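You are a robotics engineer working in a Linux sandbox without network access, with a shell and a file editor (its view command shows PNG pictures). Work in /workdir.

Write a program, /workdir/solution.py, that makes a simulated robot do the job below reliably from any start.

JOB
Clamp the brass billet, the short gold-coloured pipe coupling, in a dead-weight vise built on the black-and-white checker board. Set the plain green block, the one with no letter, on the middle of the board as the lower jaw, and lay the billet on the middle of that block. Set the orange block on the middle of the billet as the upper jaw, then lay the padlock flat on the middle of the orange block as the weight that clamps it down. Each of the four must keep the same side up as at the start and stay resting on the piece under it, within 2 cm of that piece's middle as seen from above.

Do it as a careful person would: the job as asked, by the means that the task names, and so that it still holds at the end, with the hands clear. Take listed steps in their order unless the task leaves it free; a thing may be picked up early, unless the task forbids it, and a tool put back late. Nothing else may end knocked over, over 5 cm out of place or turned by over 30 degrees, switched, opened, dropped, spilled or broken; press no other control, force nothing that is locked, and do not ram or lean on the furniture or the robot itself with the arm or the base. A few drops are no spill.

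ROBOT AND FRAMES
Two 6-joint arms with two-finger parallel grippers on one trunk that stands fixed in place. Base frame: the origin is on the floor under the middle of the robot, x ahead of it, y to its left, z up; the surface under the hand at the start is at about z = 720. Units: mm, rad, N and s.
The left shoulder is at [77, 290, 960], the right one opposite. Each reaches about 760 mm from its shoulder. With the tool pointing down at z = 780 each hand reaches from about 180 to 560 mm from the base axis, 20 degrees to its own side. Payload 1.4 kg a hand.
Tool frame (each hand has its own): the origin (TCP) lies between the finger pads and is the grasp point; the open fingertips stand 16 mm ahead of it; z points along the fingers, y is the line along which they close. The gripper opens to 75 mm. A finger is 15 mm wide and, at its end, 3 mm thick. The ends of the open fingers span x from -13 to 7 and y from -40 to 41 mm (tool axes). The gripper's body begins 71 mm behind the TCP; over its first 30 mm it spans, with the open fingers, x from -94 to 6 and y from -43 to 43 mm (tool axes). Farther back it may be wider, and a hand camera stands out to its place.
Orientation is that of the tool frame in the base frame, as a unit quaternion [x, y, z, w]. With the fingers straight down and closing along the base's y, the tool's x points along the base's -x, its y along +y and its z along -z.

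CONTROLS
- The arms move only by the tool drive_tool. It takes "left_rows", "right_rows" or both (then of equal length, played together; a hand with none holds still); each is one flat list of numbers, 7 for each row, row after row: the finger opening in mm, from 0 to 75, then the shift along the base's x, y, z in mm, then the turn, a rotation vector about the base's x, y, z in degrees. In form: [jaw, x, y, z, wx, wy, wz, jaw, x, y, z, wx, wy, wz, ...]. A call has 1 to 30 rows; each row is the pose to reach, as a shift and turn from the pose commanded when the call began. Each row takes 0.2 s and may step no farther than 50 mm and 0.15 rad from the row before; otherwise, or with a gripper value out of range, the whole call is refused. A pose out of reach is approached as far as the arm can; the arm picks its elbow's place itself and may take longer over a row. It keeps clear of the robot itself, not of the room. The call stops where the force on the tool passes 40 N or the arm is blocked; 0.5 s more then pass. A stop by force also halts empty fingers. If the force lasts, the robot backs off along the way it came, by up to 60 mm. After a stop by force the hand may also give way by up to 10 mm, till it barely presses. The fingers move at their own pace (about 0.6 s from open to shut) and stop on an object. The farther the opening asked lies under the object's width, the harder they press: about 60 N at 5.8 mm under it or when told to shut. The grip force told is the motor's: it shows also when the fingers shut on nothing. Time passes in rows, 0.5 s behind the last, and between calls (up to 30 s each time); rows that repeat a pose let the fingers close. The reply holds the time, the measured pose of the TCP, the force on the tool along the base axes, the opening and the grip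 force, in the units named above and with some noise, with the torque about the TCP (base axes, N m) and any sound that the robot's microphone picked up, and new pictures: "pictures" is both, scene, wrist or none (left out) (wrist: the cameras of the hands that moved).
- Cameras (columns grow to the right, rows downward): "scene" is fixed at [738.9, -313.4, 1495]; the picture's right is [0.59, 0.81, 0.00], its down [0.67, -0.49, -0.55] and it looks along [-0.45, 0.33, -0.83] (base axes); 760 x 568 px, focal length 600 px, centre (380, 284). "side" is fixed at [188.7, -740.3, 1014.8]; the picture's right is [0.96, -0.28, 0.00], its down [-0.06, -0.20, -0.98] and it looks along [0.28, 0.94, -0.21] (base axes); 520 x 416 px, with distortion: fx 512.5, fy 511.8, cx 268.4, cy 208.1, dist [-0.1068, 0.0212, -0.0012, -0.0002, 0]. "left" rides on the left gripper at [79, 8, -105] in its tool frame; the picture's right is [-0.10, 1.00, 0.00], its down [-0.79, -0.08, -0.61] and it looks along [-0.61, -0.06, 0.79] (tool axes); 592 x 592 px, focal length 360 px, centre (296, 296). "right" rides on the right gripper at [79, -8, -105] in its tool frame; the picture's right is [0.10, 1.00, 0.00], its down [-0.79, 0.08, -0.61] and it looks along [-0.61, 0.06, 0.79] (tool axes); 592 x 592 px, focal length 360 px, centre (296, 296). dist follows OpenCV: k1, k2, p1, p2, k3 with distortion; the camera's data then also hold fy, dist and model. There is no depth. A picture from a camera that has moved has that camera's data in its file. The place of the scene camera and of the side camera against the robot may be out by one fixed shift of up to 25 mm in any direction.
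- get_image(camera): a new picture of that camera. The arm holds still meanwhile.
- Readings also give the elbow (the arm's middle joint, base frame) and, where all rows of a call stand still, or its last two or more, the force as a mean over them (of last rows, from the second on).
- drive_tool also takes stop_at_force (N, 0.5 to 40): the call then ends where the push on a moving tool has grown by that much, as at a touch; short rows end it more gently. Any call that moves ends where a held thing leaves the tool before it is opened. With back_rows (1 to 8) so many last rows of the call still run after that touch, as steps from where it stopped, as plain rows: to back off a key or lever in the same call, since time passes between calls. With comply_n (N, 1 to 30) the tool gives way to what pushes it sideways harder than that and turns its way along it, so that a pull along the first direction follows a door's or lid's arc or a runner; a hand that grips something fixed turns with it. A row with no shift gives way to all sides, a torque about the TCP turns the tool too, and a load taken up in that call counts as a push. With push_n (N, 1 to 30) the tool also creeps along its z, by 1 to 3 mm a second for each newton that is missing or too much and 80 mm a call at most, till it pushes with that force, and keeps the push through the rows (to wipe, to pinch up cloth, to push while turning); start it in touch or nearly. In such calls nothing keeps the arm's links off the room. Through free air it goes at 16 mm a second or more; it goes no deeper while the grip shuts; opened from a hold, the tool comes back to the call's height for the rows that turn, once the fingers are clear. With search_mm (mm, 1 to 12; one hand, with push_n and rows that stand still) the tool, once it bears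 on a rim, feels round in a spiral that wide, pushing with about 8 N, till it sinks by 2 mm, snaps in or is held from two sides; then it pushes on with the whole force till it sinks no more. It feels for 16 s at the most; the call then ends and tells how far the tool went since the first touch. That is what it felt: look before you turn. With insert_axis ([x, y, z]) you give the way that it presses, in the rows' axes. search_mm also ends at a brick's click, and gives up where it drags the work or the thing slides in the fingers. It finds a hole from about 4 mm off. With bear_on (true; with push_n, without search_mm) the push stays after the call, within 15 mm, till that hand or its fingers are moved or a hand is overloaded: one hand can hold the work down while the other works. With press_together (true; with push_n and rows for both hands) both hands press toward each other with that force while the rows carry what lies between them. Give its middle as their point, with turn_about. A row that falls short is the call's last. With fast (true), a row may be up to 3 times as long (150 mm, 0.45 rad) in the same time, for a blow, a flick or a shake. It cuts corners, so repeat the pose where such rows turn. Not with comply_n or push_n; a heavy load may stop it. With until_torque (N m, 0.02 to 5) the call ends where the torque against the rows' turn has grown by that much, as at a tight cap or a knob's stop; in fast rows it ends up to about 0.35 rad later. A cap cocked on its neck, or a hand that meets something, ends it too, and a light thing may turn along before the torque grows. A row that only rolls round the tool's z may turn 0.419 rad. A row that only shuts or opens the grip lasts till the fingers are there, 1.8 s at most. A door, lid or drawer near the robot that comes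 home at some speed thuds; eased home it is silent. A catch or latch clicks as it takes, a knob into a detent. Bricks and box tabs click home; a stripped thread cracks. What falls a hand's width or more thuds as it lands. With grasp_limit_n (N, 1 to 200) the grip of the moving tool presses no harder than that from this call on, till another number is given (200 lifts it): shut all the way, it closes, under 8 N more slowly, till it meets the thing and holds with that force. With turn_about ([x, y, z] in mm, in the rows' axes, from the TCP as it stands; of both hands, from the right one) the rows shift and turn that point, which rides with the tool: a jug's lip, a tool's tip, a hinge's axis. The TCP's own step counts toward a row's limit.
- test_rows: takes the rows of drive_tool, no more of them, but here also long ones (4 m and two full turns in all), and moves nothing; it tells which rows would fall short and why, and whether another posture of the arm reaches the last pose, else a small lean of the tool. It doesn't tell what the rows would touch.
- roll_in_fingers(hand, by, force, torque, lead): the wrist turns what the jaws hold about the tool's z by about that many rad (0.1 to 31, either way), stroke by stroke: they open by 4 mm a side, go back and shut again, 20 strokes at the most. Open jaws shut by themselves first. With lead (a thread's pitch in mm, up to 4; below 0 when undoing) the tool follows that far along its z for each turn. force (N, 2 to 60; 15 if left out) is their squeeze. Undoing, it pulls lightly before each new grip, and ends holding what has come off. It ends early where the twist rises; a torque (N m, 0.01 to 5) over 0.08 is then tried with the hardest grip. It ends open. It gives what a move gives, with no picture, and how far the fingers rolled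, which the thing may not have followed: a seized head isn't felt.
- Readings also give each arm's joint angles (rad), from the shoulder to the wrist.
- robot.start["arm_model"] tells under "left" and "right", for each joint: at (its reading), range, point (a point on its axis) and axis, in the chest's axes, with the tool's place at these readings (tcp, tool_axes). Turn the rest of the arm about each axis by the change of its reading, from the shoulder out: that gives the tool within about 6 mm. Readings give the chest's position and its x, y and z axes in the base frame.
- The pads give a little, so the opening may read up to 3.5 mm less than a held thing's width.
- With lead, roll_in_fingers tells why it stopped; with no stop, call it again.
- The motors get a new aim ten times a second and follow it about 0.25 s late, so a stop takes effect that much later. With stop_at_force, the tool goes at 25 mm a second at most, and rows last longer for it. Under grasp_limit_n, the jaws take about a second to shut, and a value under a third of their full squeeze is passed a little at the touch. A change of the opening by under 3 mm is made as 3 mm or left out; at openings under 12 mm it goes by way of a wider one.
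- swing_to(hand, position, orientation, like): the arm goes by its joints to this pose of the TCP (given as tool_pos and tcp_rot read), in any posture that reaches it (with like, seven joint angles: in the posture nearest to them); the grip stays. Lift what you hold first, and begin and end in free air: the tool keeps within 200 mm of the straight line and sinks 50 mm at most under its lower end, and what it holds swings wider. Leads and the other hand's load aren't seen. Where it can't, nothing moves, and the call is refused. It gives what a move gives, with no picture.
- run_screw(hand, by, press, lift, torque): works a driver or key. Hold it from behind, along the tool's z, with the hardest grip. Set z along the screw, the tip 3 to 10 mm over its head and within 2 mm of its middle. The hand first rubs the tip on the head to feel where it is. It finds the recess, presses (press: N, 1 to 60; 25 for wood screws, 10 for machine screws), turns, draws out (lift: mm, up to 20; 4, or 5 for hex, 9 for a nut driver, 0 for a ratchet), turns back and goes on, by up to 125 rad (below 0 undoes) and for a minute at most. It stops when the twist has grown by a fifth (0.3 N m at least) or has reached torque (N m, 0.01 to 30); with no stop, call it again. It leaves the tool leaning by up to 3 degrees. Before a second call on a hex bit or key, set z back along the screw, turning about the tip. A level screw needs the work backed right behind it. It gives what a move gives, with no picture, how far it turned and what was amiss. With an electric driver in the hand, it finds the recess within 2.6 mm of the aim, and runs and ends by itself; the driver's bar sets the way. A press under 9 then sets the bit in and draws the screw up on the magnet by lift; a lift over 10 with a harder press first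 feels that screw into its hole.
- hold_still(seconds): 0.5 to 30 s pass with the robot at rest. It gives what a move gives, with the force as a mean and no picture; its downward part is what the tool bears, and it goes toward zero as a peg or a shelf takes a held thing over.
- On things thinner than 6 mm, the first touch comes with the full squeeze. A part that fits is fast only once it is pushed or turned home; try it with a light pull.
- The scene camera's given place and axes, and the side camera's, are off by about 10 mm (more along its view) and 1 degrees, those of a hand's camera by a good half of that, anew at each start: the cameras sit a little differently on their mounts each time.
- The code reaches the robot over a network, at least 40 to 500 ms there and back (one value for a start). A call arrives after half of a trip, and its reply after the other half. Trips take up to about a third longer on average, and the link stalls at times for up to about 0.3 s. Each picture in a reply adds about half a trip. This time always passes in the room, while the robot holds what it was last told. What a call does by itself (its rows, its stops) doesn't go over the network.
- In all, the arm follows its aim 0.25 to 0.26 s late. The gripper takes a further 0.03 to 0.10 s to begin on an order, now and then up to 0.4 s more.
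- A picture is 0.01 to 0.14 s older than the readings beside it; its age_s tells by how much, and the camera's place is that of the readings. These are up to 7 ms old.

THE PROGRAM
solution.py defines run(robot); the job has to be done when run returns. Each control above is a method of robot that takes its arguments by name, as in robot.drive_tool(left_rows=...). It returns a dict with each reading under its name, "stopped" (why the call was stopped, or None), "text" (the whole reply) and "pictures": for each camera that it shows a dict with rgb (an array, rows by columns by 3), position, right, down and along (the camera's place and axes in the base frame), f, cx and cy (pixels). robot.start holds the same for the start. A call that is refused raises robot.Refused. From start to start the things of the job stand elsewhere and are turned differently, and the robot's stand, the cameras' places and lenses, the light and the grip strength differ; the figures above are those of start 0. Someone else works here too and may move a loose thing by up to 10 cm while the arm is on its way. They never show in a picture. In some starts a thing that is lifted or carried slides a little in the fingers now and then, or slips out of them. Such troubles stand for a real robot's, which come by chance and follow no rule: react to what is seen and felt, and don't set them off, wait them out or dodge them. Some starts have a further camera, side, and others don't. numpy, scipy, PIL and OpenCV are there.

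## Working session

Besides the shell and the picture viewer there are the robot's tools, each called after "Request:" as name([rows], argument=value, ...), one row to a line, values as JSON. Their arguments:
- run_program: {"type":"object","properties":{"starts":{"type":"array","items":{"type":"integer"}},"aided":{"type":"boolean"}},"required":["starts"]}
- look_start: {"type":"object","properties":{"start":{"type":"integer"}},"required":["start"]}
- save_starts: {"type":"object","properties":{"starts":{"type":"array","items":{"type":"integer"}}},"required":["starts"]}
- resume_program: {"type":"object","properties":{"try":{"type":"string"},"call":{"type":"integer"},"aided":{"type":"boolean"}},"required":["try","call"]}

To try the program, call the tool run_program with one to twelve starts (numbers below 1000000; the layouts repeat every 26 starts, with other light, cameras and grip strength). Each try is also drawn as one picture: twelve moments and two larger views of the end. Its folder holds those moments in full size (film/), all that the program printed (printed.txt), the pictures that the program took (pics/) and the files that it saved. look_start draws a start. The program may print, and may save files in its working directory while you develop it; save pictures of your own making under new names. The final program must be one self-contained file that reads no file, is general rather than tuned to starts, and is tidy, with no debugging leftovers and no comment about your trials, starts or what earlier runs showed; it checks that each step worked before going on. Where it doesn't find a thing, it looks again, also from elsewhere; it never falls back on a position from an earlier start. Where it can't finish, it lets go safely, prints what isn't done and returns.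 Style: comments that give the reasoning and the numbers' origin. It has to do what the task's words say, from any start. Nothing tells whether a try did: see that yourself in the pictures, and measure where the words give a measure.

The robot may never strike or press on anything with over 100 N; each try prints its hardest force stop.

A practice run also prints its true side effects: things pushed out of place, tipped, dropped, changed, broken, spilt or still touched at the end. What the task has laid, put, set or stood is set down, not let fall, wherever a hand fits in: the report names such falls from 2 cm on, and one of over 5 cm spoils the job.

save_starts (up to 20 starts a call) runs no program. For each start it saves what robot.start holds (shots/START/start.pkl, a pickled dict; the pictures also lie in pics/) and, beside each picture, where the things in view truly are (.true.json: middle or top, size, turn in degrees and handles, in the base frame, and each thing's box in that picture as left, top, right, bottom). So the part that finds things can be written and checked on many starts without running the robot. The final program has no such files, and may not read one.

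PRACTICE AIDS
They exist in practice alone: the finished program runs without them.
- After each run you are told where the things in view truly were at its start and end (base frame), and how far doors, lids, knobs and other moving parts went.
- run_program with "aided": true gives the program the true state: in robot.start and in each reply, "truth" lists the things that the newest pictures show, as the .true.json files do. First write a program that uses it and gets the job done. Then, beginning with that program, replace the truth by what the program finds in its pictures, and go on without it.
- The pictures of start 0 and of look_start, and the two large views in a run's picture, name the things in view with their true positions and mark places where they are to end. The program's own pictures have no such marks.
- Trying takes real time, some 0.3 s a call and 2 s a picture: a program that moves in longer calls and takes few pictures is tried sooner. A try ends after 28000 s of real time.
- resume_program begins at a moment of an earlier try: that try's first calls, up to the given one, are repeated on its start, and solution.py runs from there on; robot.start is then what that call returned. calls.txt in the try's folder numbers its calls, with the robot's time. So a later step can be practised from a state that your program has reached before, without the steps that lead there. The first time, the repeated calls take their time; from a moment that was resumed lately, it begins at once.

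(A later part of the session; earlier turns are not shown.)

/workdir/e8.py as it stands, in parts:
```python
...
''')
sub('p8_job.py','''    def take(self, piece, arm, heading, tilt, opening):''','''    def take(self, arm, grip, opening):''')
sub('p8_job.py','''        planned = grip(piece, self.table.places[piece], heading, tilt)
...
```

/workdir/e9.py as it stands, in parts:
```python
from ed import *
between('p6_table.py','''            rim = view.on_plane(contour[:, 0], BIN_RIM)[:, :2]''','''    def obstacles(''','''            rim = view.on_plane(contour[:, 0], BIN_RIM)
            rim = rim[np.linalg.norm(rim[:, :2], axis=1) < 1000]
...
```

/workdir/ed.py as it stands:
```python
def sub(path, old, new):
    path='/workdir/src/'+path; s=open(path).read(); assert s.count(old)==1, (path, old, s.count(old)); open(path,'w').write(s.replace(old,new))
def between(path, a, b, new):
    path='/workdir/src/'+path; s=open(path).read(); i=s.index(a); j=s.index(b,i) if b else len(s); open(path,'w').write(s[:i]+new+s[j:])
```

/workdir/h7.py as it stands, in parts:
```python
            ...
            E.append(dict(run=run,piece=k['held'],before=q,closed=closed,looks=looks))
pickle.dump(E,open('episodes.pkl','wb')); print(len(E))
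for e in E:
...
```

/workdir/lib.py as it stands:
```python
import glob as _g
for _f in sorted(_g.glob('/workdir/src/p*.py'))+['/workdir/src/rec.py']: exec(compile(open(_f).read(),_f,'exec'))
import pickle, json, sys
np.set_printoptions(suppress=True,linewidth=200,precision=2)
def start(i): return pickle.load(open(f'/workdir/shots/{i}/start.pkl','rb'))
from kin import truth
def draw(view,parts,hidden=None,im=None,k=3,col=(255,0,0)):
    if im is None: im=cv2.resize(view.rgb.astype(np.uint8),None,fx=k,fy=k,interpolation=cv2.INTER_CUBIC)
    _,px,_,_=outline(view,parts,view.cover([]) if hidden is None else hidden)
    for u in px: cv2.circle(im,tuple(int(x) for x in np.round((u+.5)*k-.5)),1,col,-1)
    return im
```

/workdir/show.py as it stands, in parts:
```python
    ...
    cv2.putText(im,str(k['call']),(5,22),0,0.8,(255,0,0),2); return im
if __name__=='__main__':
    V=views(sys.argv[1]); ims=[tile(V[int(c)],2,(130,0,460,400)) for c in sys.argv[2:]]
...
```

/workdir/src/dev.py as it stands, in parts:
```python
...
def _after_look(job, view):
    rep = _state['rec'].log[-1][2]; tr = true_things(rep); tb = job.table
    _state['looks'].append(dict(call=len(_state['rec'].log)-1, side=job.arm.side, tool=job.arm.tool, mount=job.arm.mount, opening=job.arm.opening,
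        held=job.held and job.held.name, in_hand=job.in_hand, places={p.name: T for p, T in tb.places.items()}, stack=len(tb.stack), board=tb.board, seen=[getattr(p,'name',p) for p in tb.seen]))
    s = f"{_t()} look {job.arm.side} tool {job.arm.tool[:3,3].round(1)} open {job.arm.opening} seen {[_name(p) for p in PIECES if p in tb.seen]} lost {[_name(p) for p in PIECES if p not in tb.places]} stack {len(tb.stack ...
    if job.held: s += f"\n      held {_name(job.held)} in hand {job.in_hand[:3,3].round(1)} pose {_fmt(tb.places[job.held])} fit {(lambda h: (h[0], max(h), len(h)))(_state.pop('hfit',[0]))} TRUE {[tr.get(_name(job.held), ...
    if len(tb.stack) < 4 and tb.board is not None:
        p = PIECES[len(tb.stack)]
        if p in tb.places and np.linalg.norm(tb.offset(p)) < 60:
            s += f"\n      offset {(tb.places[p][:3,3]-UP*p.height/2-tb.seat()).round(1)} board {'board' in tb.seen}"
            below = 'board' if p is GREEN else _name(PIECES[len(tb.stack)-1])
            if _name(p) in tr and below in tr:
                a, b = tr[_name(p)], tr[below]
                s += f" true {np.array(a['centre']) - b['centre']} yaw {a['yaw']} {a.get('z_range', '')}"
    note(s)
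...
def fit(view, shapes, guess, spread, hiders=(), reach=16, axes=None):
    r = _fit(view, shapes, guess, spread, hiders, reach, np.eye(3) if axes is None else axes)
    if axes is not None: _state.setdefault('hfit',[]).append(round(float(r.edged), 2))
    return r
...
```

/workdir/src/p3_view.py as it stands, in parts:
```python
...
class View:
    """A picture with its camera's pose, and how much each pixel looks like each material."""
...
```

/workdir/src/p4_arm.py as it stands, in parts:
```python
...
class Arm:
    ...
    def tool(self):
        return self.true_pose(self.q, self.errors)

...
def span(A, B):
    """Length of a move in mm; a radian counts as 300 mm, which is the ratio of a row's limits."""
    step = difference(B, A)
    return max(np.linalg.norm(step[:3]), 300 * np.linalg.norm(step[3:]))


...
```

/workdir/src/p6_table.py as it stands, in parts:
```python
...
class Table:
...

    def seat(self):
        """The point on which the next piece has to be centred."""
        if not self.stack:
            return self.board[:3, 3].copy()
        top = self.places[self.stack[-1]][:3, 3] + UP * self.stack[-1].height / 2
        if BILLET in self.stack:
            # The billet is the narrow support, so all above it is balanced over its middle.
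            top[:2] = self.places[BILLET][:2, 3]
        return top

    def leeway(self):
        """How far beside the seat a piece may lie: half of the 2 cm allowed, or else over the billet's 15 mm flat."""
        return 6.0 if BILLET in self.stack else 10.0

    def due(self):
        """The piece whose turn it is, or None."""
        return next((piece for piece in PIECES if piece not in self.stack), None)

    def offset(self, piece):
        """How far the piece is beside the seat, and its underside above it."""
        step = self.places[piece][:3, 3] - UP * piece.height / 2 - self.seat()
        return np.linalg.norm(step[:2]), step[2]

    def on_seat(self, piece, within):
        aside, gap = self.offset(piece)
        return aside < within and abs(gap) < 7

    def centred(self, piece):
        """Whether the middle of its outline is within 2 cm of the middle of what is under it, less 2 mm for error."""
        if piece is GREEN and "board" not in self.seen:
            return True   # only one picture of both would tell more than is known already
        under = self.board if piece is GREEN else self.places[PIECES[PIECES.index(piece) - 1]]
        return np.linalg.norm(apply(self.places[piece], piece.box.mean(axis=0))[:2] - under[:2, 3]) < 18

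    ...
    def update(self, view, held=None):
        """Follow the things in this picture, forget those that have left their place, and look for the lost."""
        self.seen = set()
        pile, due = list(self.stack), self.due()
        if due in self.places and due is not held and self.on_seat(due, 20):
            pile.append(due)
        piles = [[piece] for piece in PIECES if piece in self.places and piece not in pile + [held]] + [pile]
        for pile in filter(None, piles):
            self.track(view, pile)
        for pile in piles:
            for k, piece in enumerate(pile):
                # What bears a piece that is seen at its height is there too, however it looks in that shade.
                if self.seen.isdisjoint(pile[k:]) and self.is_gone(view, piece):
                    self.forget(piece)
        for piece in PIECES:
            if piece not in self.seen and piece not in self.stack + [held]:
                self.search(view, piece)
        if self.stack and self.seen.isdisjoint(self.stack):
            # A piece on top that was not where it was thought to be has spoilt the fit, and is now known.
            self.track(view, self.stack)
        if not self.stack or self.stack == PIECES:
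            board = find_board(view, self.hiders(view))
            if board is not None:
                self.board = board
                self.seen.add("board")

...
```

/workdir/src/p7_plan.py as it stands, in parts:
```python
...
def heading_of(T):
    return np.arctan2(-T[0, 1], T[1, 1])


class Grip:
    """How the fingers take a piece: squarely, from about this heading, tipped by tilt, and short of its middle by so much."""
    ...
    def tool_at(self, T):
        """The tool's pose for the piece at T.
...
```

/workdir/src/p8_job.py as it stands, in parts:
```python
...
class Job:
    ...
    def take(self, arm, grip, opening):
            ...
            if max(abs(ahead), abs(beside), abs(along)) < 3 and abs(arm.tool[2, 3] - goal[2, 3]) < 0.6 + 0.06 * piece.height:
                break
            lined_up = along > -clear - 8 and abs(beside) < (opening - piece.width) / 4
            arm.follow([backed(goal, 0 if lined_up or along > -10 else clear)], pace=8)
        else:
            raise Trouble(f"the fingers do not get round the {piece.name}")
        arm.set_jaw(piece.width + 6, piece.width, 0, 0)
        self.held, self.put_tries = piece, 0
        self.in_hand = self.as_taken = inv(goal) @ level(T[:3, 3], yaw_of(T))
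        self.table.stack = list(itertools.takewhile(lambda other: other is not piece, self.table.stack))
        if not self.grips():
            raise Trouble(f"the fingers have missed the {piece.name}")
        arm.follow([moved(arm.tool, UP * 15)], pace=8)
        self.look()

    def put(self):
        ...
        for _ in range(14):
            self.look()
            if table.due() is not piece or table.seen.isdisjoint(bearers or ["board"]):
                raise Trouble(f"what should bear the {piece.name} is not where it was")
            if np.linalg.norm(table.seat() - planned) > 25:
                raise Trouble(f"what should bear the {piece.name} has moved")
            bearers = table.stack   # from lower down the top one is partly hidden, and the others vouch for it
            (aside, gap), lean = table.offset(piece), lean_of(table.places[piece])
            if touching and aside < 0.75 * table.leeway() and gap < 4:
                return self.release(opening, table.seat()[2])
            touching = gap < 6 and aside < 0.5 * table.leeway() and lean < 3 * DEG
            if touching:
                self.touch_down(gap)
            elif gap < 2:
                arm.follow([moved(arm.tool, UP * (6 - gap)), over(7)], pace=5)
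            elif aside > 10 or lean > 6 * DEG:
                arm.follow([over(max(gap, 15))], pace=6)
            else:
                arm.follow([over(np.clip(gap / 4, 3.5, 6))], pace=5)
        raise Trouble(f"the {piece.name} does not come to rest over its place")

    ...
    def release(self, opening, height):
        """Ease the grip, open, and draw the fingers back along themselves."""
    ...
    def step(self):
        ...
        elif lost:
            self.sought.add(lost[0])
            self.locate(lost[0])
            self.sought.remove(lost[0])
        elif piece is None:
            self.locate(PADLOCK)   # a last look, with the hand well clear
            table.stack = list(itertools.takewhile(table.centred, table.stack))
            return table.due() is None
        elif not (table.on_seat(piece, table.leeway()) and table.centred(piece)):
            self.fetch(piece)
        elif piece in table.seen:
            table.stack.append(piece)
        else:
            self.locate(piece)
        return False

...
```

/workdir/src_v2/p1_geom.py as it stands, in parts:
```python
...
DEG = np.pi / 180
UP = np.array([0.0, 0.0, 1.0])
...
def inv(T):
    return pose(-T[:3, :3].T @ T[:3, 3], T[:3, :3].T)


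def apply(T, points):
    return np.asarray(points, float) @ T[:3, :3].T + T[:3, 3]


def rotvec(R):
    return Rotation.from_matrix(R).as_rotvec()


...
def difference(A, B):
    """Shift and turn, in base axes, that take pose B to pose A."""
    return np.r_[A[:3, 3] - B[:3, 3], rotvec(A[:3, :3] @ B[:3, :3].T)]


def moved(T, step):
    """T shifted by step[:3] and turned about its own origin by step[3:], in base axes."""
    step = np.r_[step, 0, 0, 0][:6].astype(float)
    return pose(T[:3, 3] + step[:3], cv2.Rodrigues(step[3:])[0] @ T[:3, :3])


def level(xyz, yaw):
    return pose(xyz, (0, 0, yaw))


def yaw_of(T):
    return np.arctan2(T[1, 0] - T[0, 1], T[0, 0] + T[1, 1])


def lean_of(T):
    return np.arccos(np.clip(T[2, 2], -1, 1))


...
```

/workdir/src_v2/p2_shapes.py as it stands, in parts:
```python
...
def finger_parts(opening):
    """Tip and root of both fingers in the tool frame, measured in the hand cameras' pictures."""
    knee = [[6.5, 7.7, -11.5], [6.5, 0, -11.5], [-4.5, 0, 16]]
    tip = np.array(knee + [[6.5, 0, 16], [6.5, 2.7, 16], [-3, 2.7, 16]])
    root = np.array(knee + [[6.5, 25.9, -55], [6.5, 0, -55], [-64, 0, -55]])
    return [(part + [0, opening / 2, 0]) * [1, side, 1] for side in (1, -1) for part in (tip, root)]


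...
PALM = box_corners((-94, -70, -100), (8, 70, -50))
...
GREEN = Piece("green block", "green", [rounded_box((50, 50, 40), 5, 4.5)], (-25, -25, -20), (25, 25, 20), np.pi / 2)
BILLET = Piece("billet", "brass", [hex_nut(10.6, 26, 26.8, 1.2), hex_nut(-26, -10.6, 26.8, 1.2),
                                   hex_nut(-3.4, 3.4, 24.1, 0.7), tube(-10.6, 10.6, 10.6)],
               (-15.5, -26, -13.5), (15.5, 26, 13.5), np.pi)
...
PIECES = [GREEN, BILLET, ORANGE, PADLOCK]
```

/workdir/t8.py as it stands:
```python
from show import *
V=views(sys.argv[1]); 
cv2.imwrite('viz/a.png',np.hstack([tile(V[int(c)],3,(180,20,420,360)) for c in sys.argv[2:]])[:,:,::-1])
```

```bash
cd /workdir && cat > h8.py <<'EOF'
from show import *
import types
P_={p.name:p for p in PIECES}
E=pickle.load(open('episodes.pkl','rb'))
def view(k): return View(k['pic'],k['tool']@k['mount'],[apply(k['tool'],p) for p in finger_parts(k['opening'])+[PALM]])
def start_pose(e,measured):
    P=P_[e['piece']]; T=e['before']['places'][e['piece']]; tl=e['before']['tool']; T=level(T[:3,3],yaw_of(T))
    tilt=np.round(np.arccos(-tl[2,2])/DEG/5)*5*DEG
    goal=min((Grip(P,heading_of(tl),tilt,s).tool_at(T) for s in (0,-P.box[:,0].min()/2)),key=lambda g:span(g,tl))
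    H=inv(goal)@T
    if measured:
        M=inv(e['closed'])@T; H[[0,2],3]=M[[0,2],3]
        if measured>1:
            t=rotvec(M[:3,:3]@H[:3,:3].T)[1]; H[:3,:3]=cv2.Rodrigues(np.array([0,t,0]))[0]@H[:3,:3]
    return H
def current(view,tool,piece,H,depth=0.03,first=False):
    def attempt(sunk, turn, give, reach):
        guess = moved(tool @ H, np.r_[-UP * sunk, tool[:3, 1] * turn * DEG])
        spread = [max(depth,0.5) if turn else depth, 1, give, 0.5 * DEG, (5 if turn else 0.1) * DEG, 0.5 * DEG]
        return fit(view, [piece.shape], guess, spread, view.fingers, reach, level(0, heading_of(tool))[:3, :3])
    best = attempt(0, 0, 1, 4)
    if best.edged < 0.85:
        turns = (0,) if piece is BILLET else (0, -12, 12, -24, 24)
        options = [(attempt(sunk, turn, 3, 10), turn) for sunk in range(0, 25, 3) for turn in turns]
        best = max([(best, 0)] + options, key=lambda option: option[0].edged - 0.006 * abs(option[1]))[0]
    return best
def evaluate(f,measured,names=None,verbose=False,nlooks=2):
    R={}
    for e in E:
        P=P_[e['piece']]; pn=P.name.split()[0]
        if names and pn not in names: continue
        H=start_pose(e,measured); last=e['looks'][-1]; n=last['stack']
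        use=[e['looks'][0]]+([last] if len(e['looks'])>1 else [])
        for i,k in enumerate(use):
            if 'view' not in k: k['view']=view(k)
            b=f(k['view'],k['tool'],P,H,first=i==0); H=inv(k['tool'])@b.T
        if n==0 or PIECES[n] is not P or len(use)<2: 
            if P is not GREEN or len(use)<2: continue
        B=PIECES[n-1] if n else None; bn=B.name.split()[0] if B else 'board'; tr=last['truth']
        if pn not in tr or bn not in tr: continue
        base=last['places'][B.name][:3,3] if B else last['board'][:3,3]-5*UP
        d=apply(b.T,P.box.mean(0))-base
        if np.linalg.norm(d[:2])>25: continue
        err=level(0,heading_of(last['tool']))[:3,:3].T@(d-(np.array(tr[pn]['centre'])-tr[bn]['centre']))
        R.setdefault(pn,[]).append((e['run'],np.r_[err,lean_of(b.T)/DEG-tr[pn]['tilt'],b.edged,tr[pn]['tilt']]))
    for pn,r in R.items():
        A=np.array([x for _,x in r]); print(f'  {pn:8}',len(A),'mean',A.mean(0),'sd',A.std(0),'max',np.abs(A).max(0)[:4],'min edged',A[:,4].min().round(2))
        if verbose:
            for run,x in r:
                if abs(x[0])>2.2 or abs(x[3])>1.8 or x[4]<0.6: print('     ',run,x)
    return R
if __name__=='__main__':
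    from functools import partial
    for name,f,m in [('goal',current,0),('measured',current,1),('measured+pitch',current,2),('free 1',partial(current,depth=1),2)]:
        print(name); evaluate(f,m,verbose=m==2)
EOF
time python3 h8.py
```

```text
bash:  5880 Killed                     python3 h8.py

real	2m28.770s
user	0m22.339s
sys	0m51.850s
```

```bash
cd /workdir && free -m | head -2 && python3 - <<'EOF'
import pickle
E=pickle.load(open('episodes.pkl','rb'))
for e in E:
    if len(e['looks'])>2: e['looks']=[e['looks'][0],e['looks'][-1]]
    e['before'].pop('pic')
pickle.dump(E,open('episodes.pkl','wb'))
EOF
sed -i "s/            if 'view' not in k: k\['view'\]=view(k)/            pass/; s/b=f(k\['view'\],/b=f(view(k),/" h8.py && time python3 h8.py
```

```text
               total        used        free      shared  buff/cache   available
Mem:            3984         261        3822          13          51        3723
goal
  green    42 mean [ 3.71  0.38 -2.04 -0.19  0.92  2.12] sd [2.14 2.4  1.68 3.95 0.07 2.41] max [ 8.21  4.    7.5  17.68] min edged 0.76
  billet   44 mean [ 1.41  0.02 -0.71 -1.76  0.78  2.25] sd [1.58 0.57 1.22 8.82 0.09 8.83] max [ 5.05  1.41  3.16 59.49] min edged 0.57
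  orange   39 mean [ 1.6  -0.03 -0.14 -0.17  0.91  0.87] sd [1.68 0.61 1.14 2.12 0.06 1.54] max [7.16 1.62 4.07 8.3 ] min edged 0.79
  padlock  38 mean [ 1.59  0.01 -0.94 -0.78  0.9   1.74] sd [1.25 0.57 0.89 1.88 0.06 1.48] max [4.02 1.52 2.88 5.57] min edged 0.77
measured
  green    42 mean [ 2.31  0.07 -0.8  -0.24  0.98  2.12] sd [2.23 2.44 0.69 0.64 0.03 2.41] max [5.97 3.93 3.12 2.57] min edged 0.89
  billet   44 mean [-0.26 -0.06 -0.   -1.74  0.82  2.25] sd [0.91 0.55 1.17 8.82 0.09 8.83] max [ 2.45  1.3   5.14 59.46] min edged 0.63
  orange   39 mean [0.11 0.01 0.41 0.25 0.97 0.87] sd [1.26 0.57 0.89 1.19 0.04 1.54] max [5.44 1.21 3.43 5.2 ] min edged 0.85
  padlock  38 mean [-0.5   0.09  0.24  0.24  0.95  1.74] sd [0.57 0.44 0.52 2.78 0.05 1.48] max [ 1.81  1.26  1.09 16.98] min edged 0.77
measured+pitch
  green    42 mean [ 2.25  0.06 -0.73  0.    0.98  2.12] sd [2.25 2.43 0.7  0.58 0.03 2.41] max [5.96 3.94 3.08 1.76] min edged 0.89
      011_start10 [ 5.96  2.38 -1.49  0.24  0.99  0.  ]
      011_start15 [ 3.49  2.3   0.4  -0.51  1.    1.  ]
      011_start23 [ 2.38 -1.19  0.23 -1.71  1.    2.  ]
      011_start5 [ 2.88 -1.16 -0.04 -0.27  1.    1.  ]
      011_start9 [ 5.24  2.47 -0.97 -0.15  0.97  1.  ]
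      012_start1 [ 4.43  2.82 -1.85 -0.04  1.    1.  ]
      012_start11 [ 2.97  3.2  -0.92  0.1   0.99  3.  ]
      012_start14 [ 5.03 -3.87 -1.08  0.17  0.98  3.  ]
      012_start3 [ 2.55  1.15 -0.49  0.62  0.99  1.  ]
      012_start4 [ 4.88  2.24 -0.93  0.36  1.    0.  ]
      012_start6 [ 4.72 -0.79 -0.58  0.59  0.97  0.  ]
      012_start8 [ 2.47  2.27 -0.47 -0.38  0.99  7.  ]
      013_start1 [ 4.33  2.55 -1.68 -0.24  1.    2.  ]
      013_start12 [ 3.46  1.56 -1.53 -0.5   0.89  1.  ]
      013_start19 [ 3.78  3.25 -1.27  1.04  0.99  1.  ]
      013_start20 [ 3.34 -1.33 -0.63 -0.39  1.    6.  ]
      013_start21 [ 3.5   0.93 -0.75  0.39  1.    0.  ]
      013_start22 [ 2.58 -2.78 -2.17 -0.48  1.    2.  ]
      013_start25 [ 3.81  1.48 -0.54 -0.46  1.    5.  ]
      014_start27 [ 4.09  2.05 -0.68 -0.38  1.    1.  ]
      014_start35 [ 4.03 -0.81 -1.08  0.5   1.    0.  ]
      014_start40 [ 3.76 -3.35 -0.63  0.19  0.96  0.  ]
      014_start43 [ 2.81  3.94 -0.12 -0.27  1.    1.  ]
      014_start45 [ 3.53  3.14 -1.42 -0.87  0.89  1.  ]
      014_start46 [ 5.07 -0.44 -3.08 -0.21  1.    5.  ]
      014_start49 [ 4.86  0.09 -0.02 -0.23  1.    1.  ]
  billet   44 mean [-0.26 -0.06 -0.01 -1.58  0.82  2.25] sd [0.91 0.55 1.17 8.84 0.09 8.83] max [ 2.45  1.32  5.17 59.41] min edged 0.63
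      011_start0 [-2.09  0.36  1.92 -2.57  0.8   3.  ]
      011_start5 [-2.45 -0.9   5.17  0.2   0.83  0.  ]
      012_start12 [ -0.59   0.08   0.15 -59.41   0.83  60.  ]
      013_start19 [-1.42 -0.25  0.66 -2.24  0.88  3.  ]
  orange   39 mean [0.08 0.01 0.53 0.07 0.97 0.87] sd [1.25 0.56 0.79 0.36 0.04 1.54] max [5.44 1.21 3.44 0.84] min edged 0.85
      012_start12 [-3.18  0.96  0.97 -0.59  0.93  1.  ]
      012_start4 [ 5.44  0.6  -3.44 -0.29  1.    2.  ]
  padlock  38 mean [-0.5   0.07  0.17 -0.04  0.95  1.74] sd [0.57 0.42 0.5  0.35 0.05 1.48] max [1.81 1.02 1.   0.73] min edged 0.78
free 1
  green    42 mean [ 2.09  0.06 -0.64  0.09  0.99  2.12] sd [2.34 2.39 0.76 0.59 0.02 2.41] max [6.2  3.87 2.86 2.23] min edged 0.89
      011_start10 [ 6.2   2.38 -1.54  0.3   0.98  0.  ]
      011_start15 [ 3.94  2.28  0.33 -0.57  1.    1.  ]
      011_start23 [ 1.55 -1.3   1.59  2.23  0.99  2.  ]
      011_start9 [ 4.32  2.37 -0.67 -0.11  0.99  1.  ]
      012_start1 [ 4.45  2.81 -1.85 -0.04  1.    1.  ]
      012_start11 [ 2.4   3.02 -0.62  0.17  0.98  3.  ]
      012_start12 [-3.02 -1.81  0.68 -0.12  1.    2.  ]
      012_start14 [ 4.97 -3.87 -1.06  0.17  1.    3.  ]
      012_start17 [-2.6   1.74  0.45 -0.04  0.99  1.  ]
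      012_start3 [ 4.04  1.56 -1.11  0.45  1.    1.  ]
      012_start4 [ 4.96  2.27 -0.97  0.34  1.    0.  ]
      012_start6 [ 4.4  -0.8  -0.42  0.63  0.98  0.  ]
      012_start7 [-2.81  1.39  0.1   0.22  1.    4.  ]
      013_start1 [ 4.16  2.5  -1.6  -0.22  1.    2.  ]
      013_start12 [ 2.38  1.33 -1.18 -0.69  0.89  1.  ]
      013_start19 [ 3.29  3.28 -1.07  0.64  1.    1.  ]
      013_start20 [ 3.32 -1.4  -0.62 -0.41  1.    6.  ]
      013_start21 [ 4.05  1.08 -1.07  0.56  1.    0.  ]
      013_start25 [ 3.97  1.49 -0.6  -0.46  0.99  5.  ]
      014_start27 [ 3.82  2.01 -0.53 -0.3   1.    1.  ]
      014_start29 [ 2.4  -3.24 -0.88 -0.19  1.    1.  ]
      014_start35 [ 4.21 -0.82 -1.21  0.44  1.    0.  ]
      014_start40 [ 3.23 -3.29 -0.43  0.22  0.95  0.  ]
      014_start45 [ 2.23  2.54 -0.79 -0.69  1.    1.  ]
      014_start46 [ 4.79 -0.54 -2.86 -0.16  1.    5.  ]
      014_start49 [ 5.26  0.18 -0.32 -0.32  1.    1.  ]
  billet   44 mean [ 0.07 -0.02 -0.22 -1.58  0.81  2.25] sd [1.23 0.55 1.33 8.84 0.08 8.83] max [ 4.05  1.36  4.24 59.43] min edged 0.63
      011_start0 [-2.    0.37  1.89 -2.58  0.76  3.  ]
      012_start11 [ 2.52  0.56  0.26 -0.48  0.85  1.  ]
      012_start12 [ -0.48   0.1    0.13 -59.43   0.81  60.  ]
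      012_start14 [-2.55  0.3   1.88 -0.69  0.73  1.  ]
      013_start19 [-0.19  0.01 -0.14 -2.23  0.86  3.  ]
      013_start21 [ 4.05 -0.02 -4.18 -0.23  0.81  1.  ]
      013_start7 [ 3.34 -0.42 -1.52  0.22  0.72  0.  ]
  orange   39 mean [-0.18 -0.    0.6   0.12  0.97  0.87] sd [1.21 0.56 0.79 0.61 0.04 1.54] max [5.13 1.23 3.3  3.19] min edged 0.8
      012_start12 [-3.07  1.01  1.02 -0.56  0.97  1.  ]
      012_start4 [ 5.13  0.66 -3.3  -0.2   1.    2.  ]
      013_start14 [-0.73  1.23  1.68  3.19  0.94  2.  ]
  padlock  38 mean [-0.54  0.08  0.23  0.    0.95  1.74] sd [0.63 0.41 0.54 0.42 0.05 1.48] max [1.79 0.95 1.23 1.41] min edged 0.79
real	1m20.999s
user	1m20.861s
sys	0m0.235s
```

```bash
cd /workdir && cat > e10.py <<'EOF'
from ed import *
sub('p8_job.py','''        self.in_hand = self.as_taken = inv(goal) @ level(T[:3, 3], yaw_of(T))
''','''        # The pads centre and square the piece. In their own plane it stays as it lay, while the hand creeps a few mm.
        in_plane = difference(inv(goal) @ arm.tool, np.eye(4)) * [1, 0, 1, 0, 1, 0]
        self.in_hand = self.as_taken = inv(goal @ moved(np.eye(4), in_plane)) @ level(T[:3, 3], yaw_of(T))
''')
between('p6_table.py','    def seat(self):','    def centred(','''    def seat(self):
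        """The point on which the next piece has to be centred."""
        if not self.stack:
            return self.board[:3, 3].copy()
        top = self.places[self.stack[-1]][:3, 3] + UP * self.stack[-1].height / 2
        if BILLET in self.stack:
            # The billet's upper flat is the narrow support, so all above it is balanced over its axis.
            billet = level(self.places[BILLET][:3, 3], yaw_of(self.places[BILLET]))
            return apply(billet, apply(inv(billet), top) * [0, 1, 1])
        return top

    def due(self):
        """The piece whose turn it is, or None."""
        return next((piece for piece in PIECES if piece not in self.stack), None)

    def offset(self, piece):
        """How far the piece is beside the seat as a share of its leeway, and how far its underside is above it.

        The leeway is 12 mm of the 20 allowed, and 6 mm across the billet, whose flat is 15 mm wide.
        """
        step = self.places[piece][:3, 3] - UP * piece.height / 2 - self.seat()
        if BILLET in self.stack:
            step = step @ level(0, yaw_of(self.places[BILLET]))[:3, :3] * [2, 1, 1]
        return np.linalg.norm(step[:2]) / 12, step[2]

    def on_seat(self, piece, within=1.0):
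        aside, gap = self.offset(piece)
        return aside < within and abs(gap) < 7

''')
sub('p6_table.py','self.on_seat(due, 20)','self.on_seat(due, 2.0)')
sub('p8_job.py','table.on_seat(piece, table.leeway())','table.on_seat(piece)')
between('p8_job.py','''            if touching and aside < 0.75''','''            if touching:
                self.touch_down''','''            if touching and aside < 0.5 and gap < 4 and lean < 2.5 * DEG:
                return self.release(opening, table.seat()[2])
            # Let go at a slant, it would rock over the edge of the billet's flat even from within its leeway.
            touching = gap < 6 and aside < 0.33 and lean < 1.5 * DEG
''')
sub('p8_job.py','elif aside > 10 or lean > 6 * DEG:','elif aside > 1 or lean > 6 * DEG:')
sub('dev.py',"if p in tb.places and np.linalg.norm(tb.offset(p)) < 60:","if p in tb.places and np.linalg.norm(np.array(tb.offset(p))*[12,1]) < 60:")
sub('dev.py',"""board {'board' in tb.seen}\"""","""share {tb.offset(p)[0]:.2f} lean {lean_of(tb.places[p])/DEG:.1f} board {'board' in tb.seen}\"""")
EOF
python3 e10.py && ./build.sh && ./seg.sh 014_start40 108 119; ./seg.sh 014_start39 86 99;  python3 t8.py 014_start39 90 94 96 98
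```

```text
[108 257s] look tool [386.5 -63.2 738.2] open 75.1 seen ['padlock'] stack 3
 [110 261s] follow to [386.4 -63.5 753. ] miss [-2.5 4. -7.4 0.8 0.9 -0.1] F [0.2, 0.3, -4.9]
[111 262s] look tool [384. -59.6 745.8] open 39.4 seen [] stack 3
 held padlock in hand [ 0.5 -0.2 15.1] pose [390.9 -59.5 732.3 0.6 0.9 -1.0] fit (0.99, 0.99, 1) TRUE [[396.0, -69.0, 734.0], 1]
[111 262s] PUT padlock
 [112 268s] follow to [589.9 43.4 867.3] miss [-2.9 1.3 -2.7 0.4 0.9 0.1] F [-9.0, 4.9, -2.0]
[113 269s] look tool [587.1 44.7 864.8] open 39.1 seen ['green', 'orange'] stack 3
 held padlock in hand [ 4.4 -0.2 20.5] pose [592.3 41.4 844.7 -29.8 -5.2 3.3] fit (0.33, 0.97, 46) TRUE [[598.0, 23.0, 846.0], 5]
 offset [-3.5 1.9 10.4] board False true [ 6. -4. 34.] yaw -121.0 
[113 269s] TROUBLE a pose is out of reach | None
[113 269s] RECOVER
 [115 272s] follow to [587.5 45.4 876.8] miss [-1.4 0.9 -2.2 0.3 0.5 -0.1] F [-8.3, 4.0, -2.3]
[115 272s] PUT padlock
[115 272s] TROUBLE the padlock cannot be set down as it is held | None
[115 272s] RECOVER
 [117 275s] follow to [586.2 46.3 886.7] miss [-1.9 1.2 -4.5 0.4 0.8 -0.1] F [-7.8, 3.5, -2.9]
[117 275s] PUT padlock
[117 275s] TROUBLE the padlock cannot be set down as it is held | None
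[117 275s] RECOVER
[118 276s] TROUBLE a pose is out of reach | None
[118 276s] SET DOWN padlock [array([571., 151., 720.])]
 [119 281s] follow to [567.3 152.2 768.2] miss [-2.2 1.1 -0.5 0. 0.5 0.4] F [-1.8, 1.1, 0.1]
 [87 217s] follow to [572.3 60.7 758.2] miss [-0.2 0.4 -3.5 0.2 0.3 0.1] F [2.8, -0.6, -1.7]
[88 218s] look tool [572.1 61. 754.8] open 49.0 seen ['green'] stack 2
 held orange in hand [ 0.9 0. 10. ] pose [576.2 57.0 746.6 45.1 0.3 0.2] fit (0.92, 0.92, 1) TRUE [[574.0, 55.0, 745.0], 0]
[88 218s] PUT orange block
 [89 223s] follow to [559.6 -78.3 840.6] miss [-0.6 -0.7 0.5 0.1 0.2 0.2] F [-7.4, 6.6, -0.4]
[90 224s] look tool [558.9 -79.1 841.2] open 49.0 seen ['green'] stack 2
 held orange in hand [0.8 0. 9.9] pose [563.9 -81.8 833.1 59.9 -0.0 -0.3] fit (0.89, 0.89, 1) TRUE [[561.0, -85.0, 833.0], 1]
 offset [-0.2 -4.7 23.4] board False true [ 1. -5. 49.] yaw -31.0 
[90 224s] TROUBLE what should bear the orange block is not where it was | None
[90 224s] RECOVER
 [92 227s] follow to [558.9 -79.2 853.2] miss [-0.2 -1.4 3.1 -0.1 0. 0. ] F [8.1, -6.5, -0.8]
[92 227s] PUT orange block
 [93 229s] follow to [559.1 -74.3 857.8] miss [-2.7 1.9 -8.5 0.6 0.9 -0.1] F [-0.4, 0.1, -1.7]
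[94 230s] look tool [556.5 -72.3 849.5] open 49.0 seen ['green', 'billet'] stack 2
 held orange in hand [ 0.8 -0. 9.9] pose [561.3 -75.1 841.3 59.7 0.8 -0.6] fit (0.89, 0.89, 1) TRUE [[560.0, -76.0, 841.0], 2]
 offset [ 2.3 3.4 27.8] board False true [ 0. 4. 57.] yaw -30.0 
 [95 233s] follow to [554. -75.7 827.6] miss [-0.9 1.3 -1.5 0.2 0.5 -0.2] F [-0.9, 2.1, -0.6]
[96 234s] look tool [553.2 -74.5 826.4] open 49.0 seen ['green', 'billet'] stack 2
 held orange in hand [ 0.8 -0.1 9.8] pose [558.1 -77.4 818.3 59.6 0.4 -0.2] fit (0.89, 0.89, 1) TRUE [[556.0, -79.0, 818.0], 1]
 offset [-2.2 0. 5.1] board False true [-4. 1. 34.] yaw -30.0 
 [97 236s] follow to [553.2 -74.5 820.3] miss [ 0.6 -0.8 -0.2 -0.4 -0.4 0. ] F [2.0, -1.0, 1.0]
[98 236s] look tool [553.9 -75.3 820.1] open 49.0 seen ['green', 'billet'] stack 2
 held orange in hand [ 0.8 -0.1 9.8] pose [558.7 -78.3 812.0 59.5 -0.1 0.2] fit (0.87, 0.87, 1) TRUE [[556.0, -80.0, 812.0], 1]
 offset [-1.4 -0.9 -0.2] board False true [-4. 0. 28.] yaw -30.0 
[98 236s] RELEASE
```

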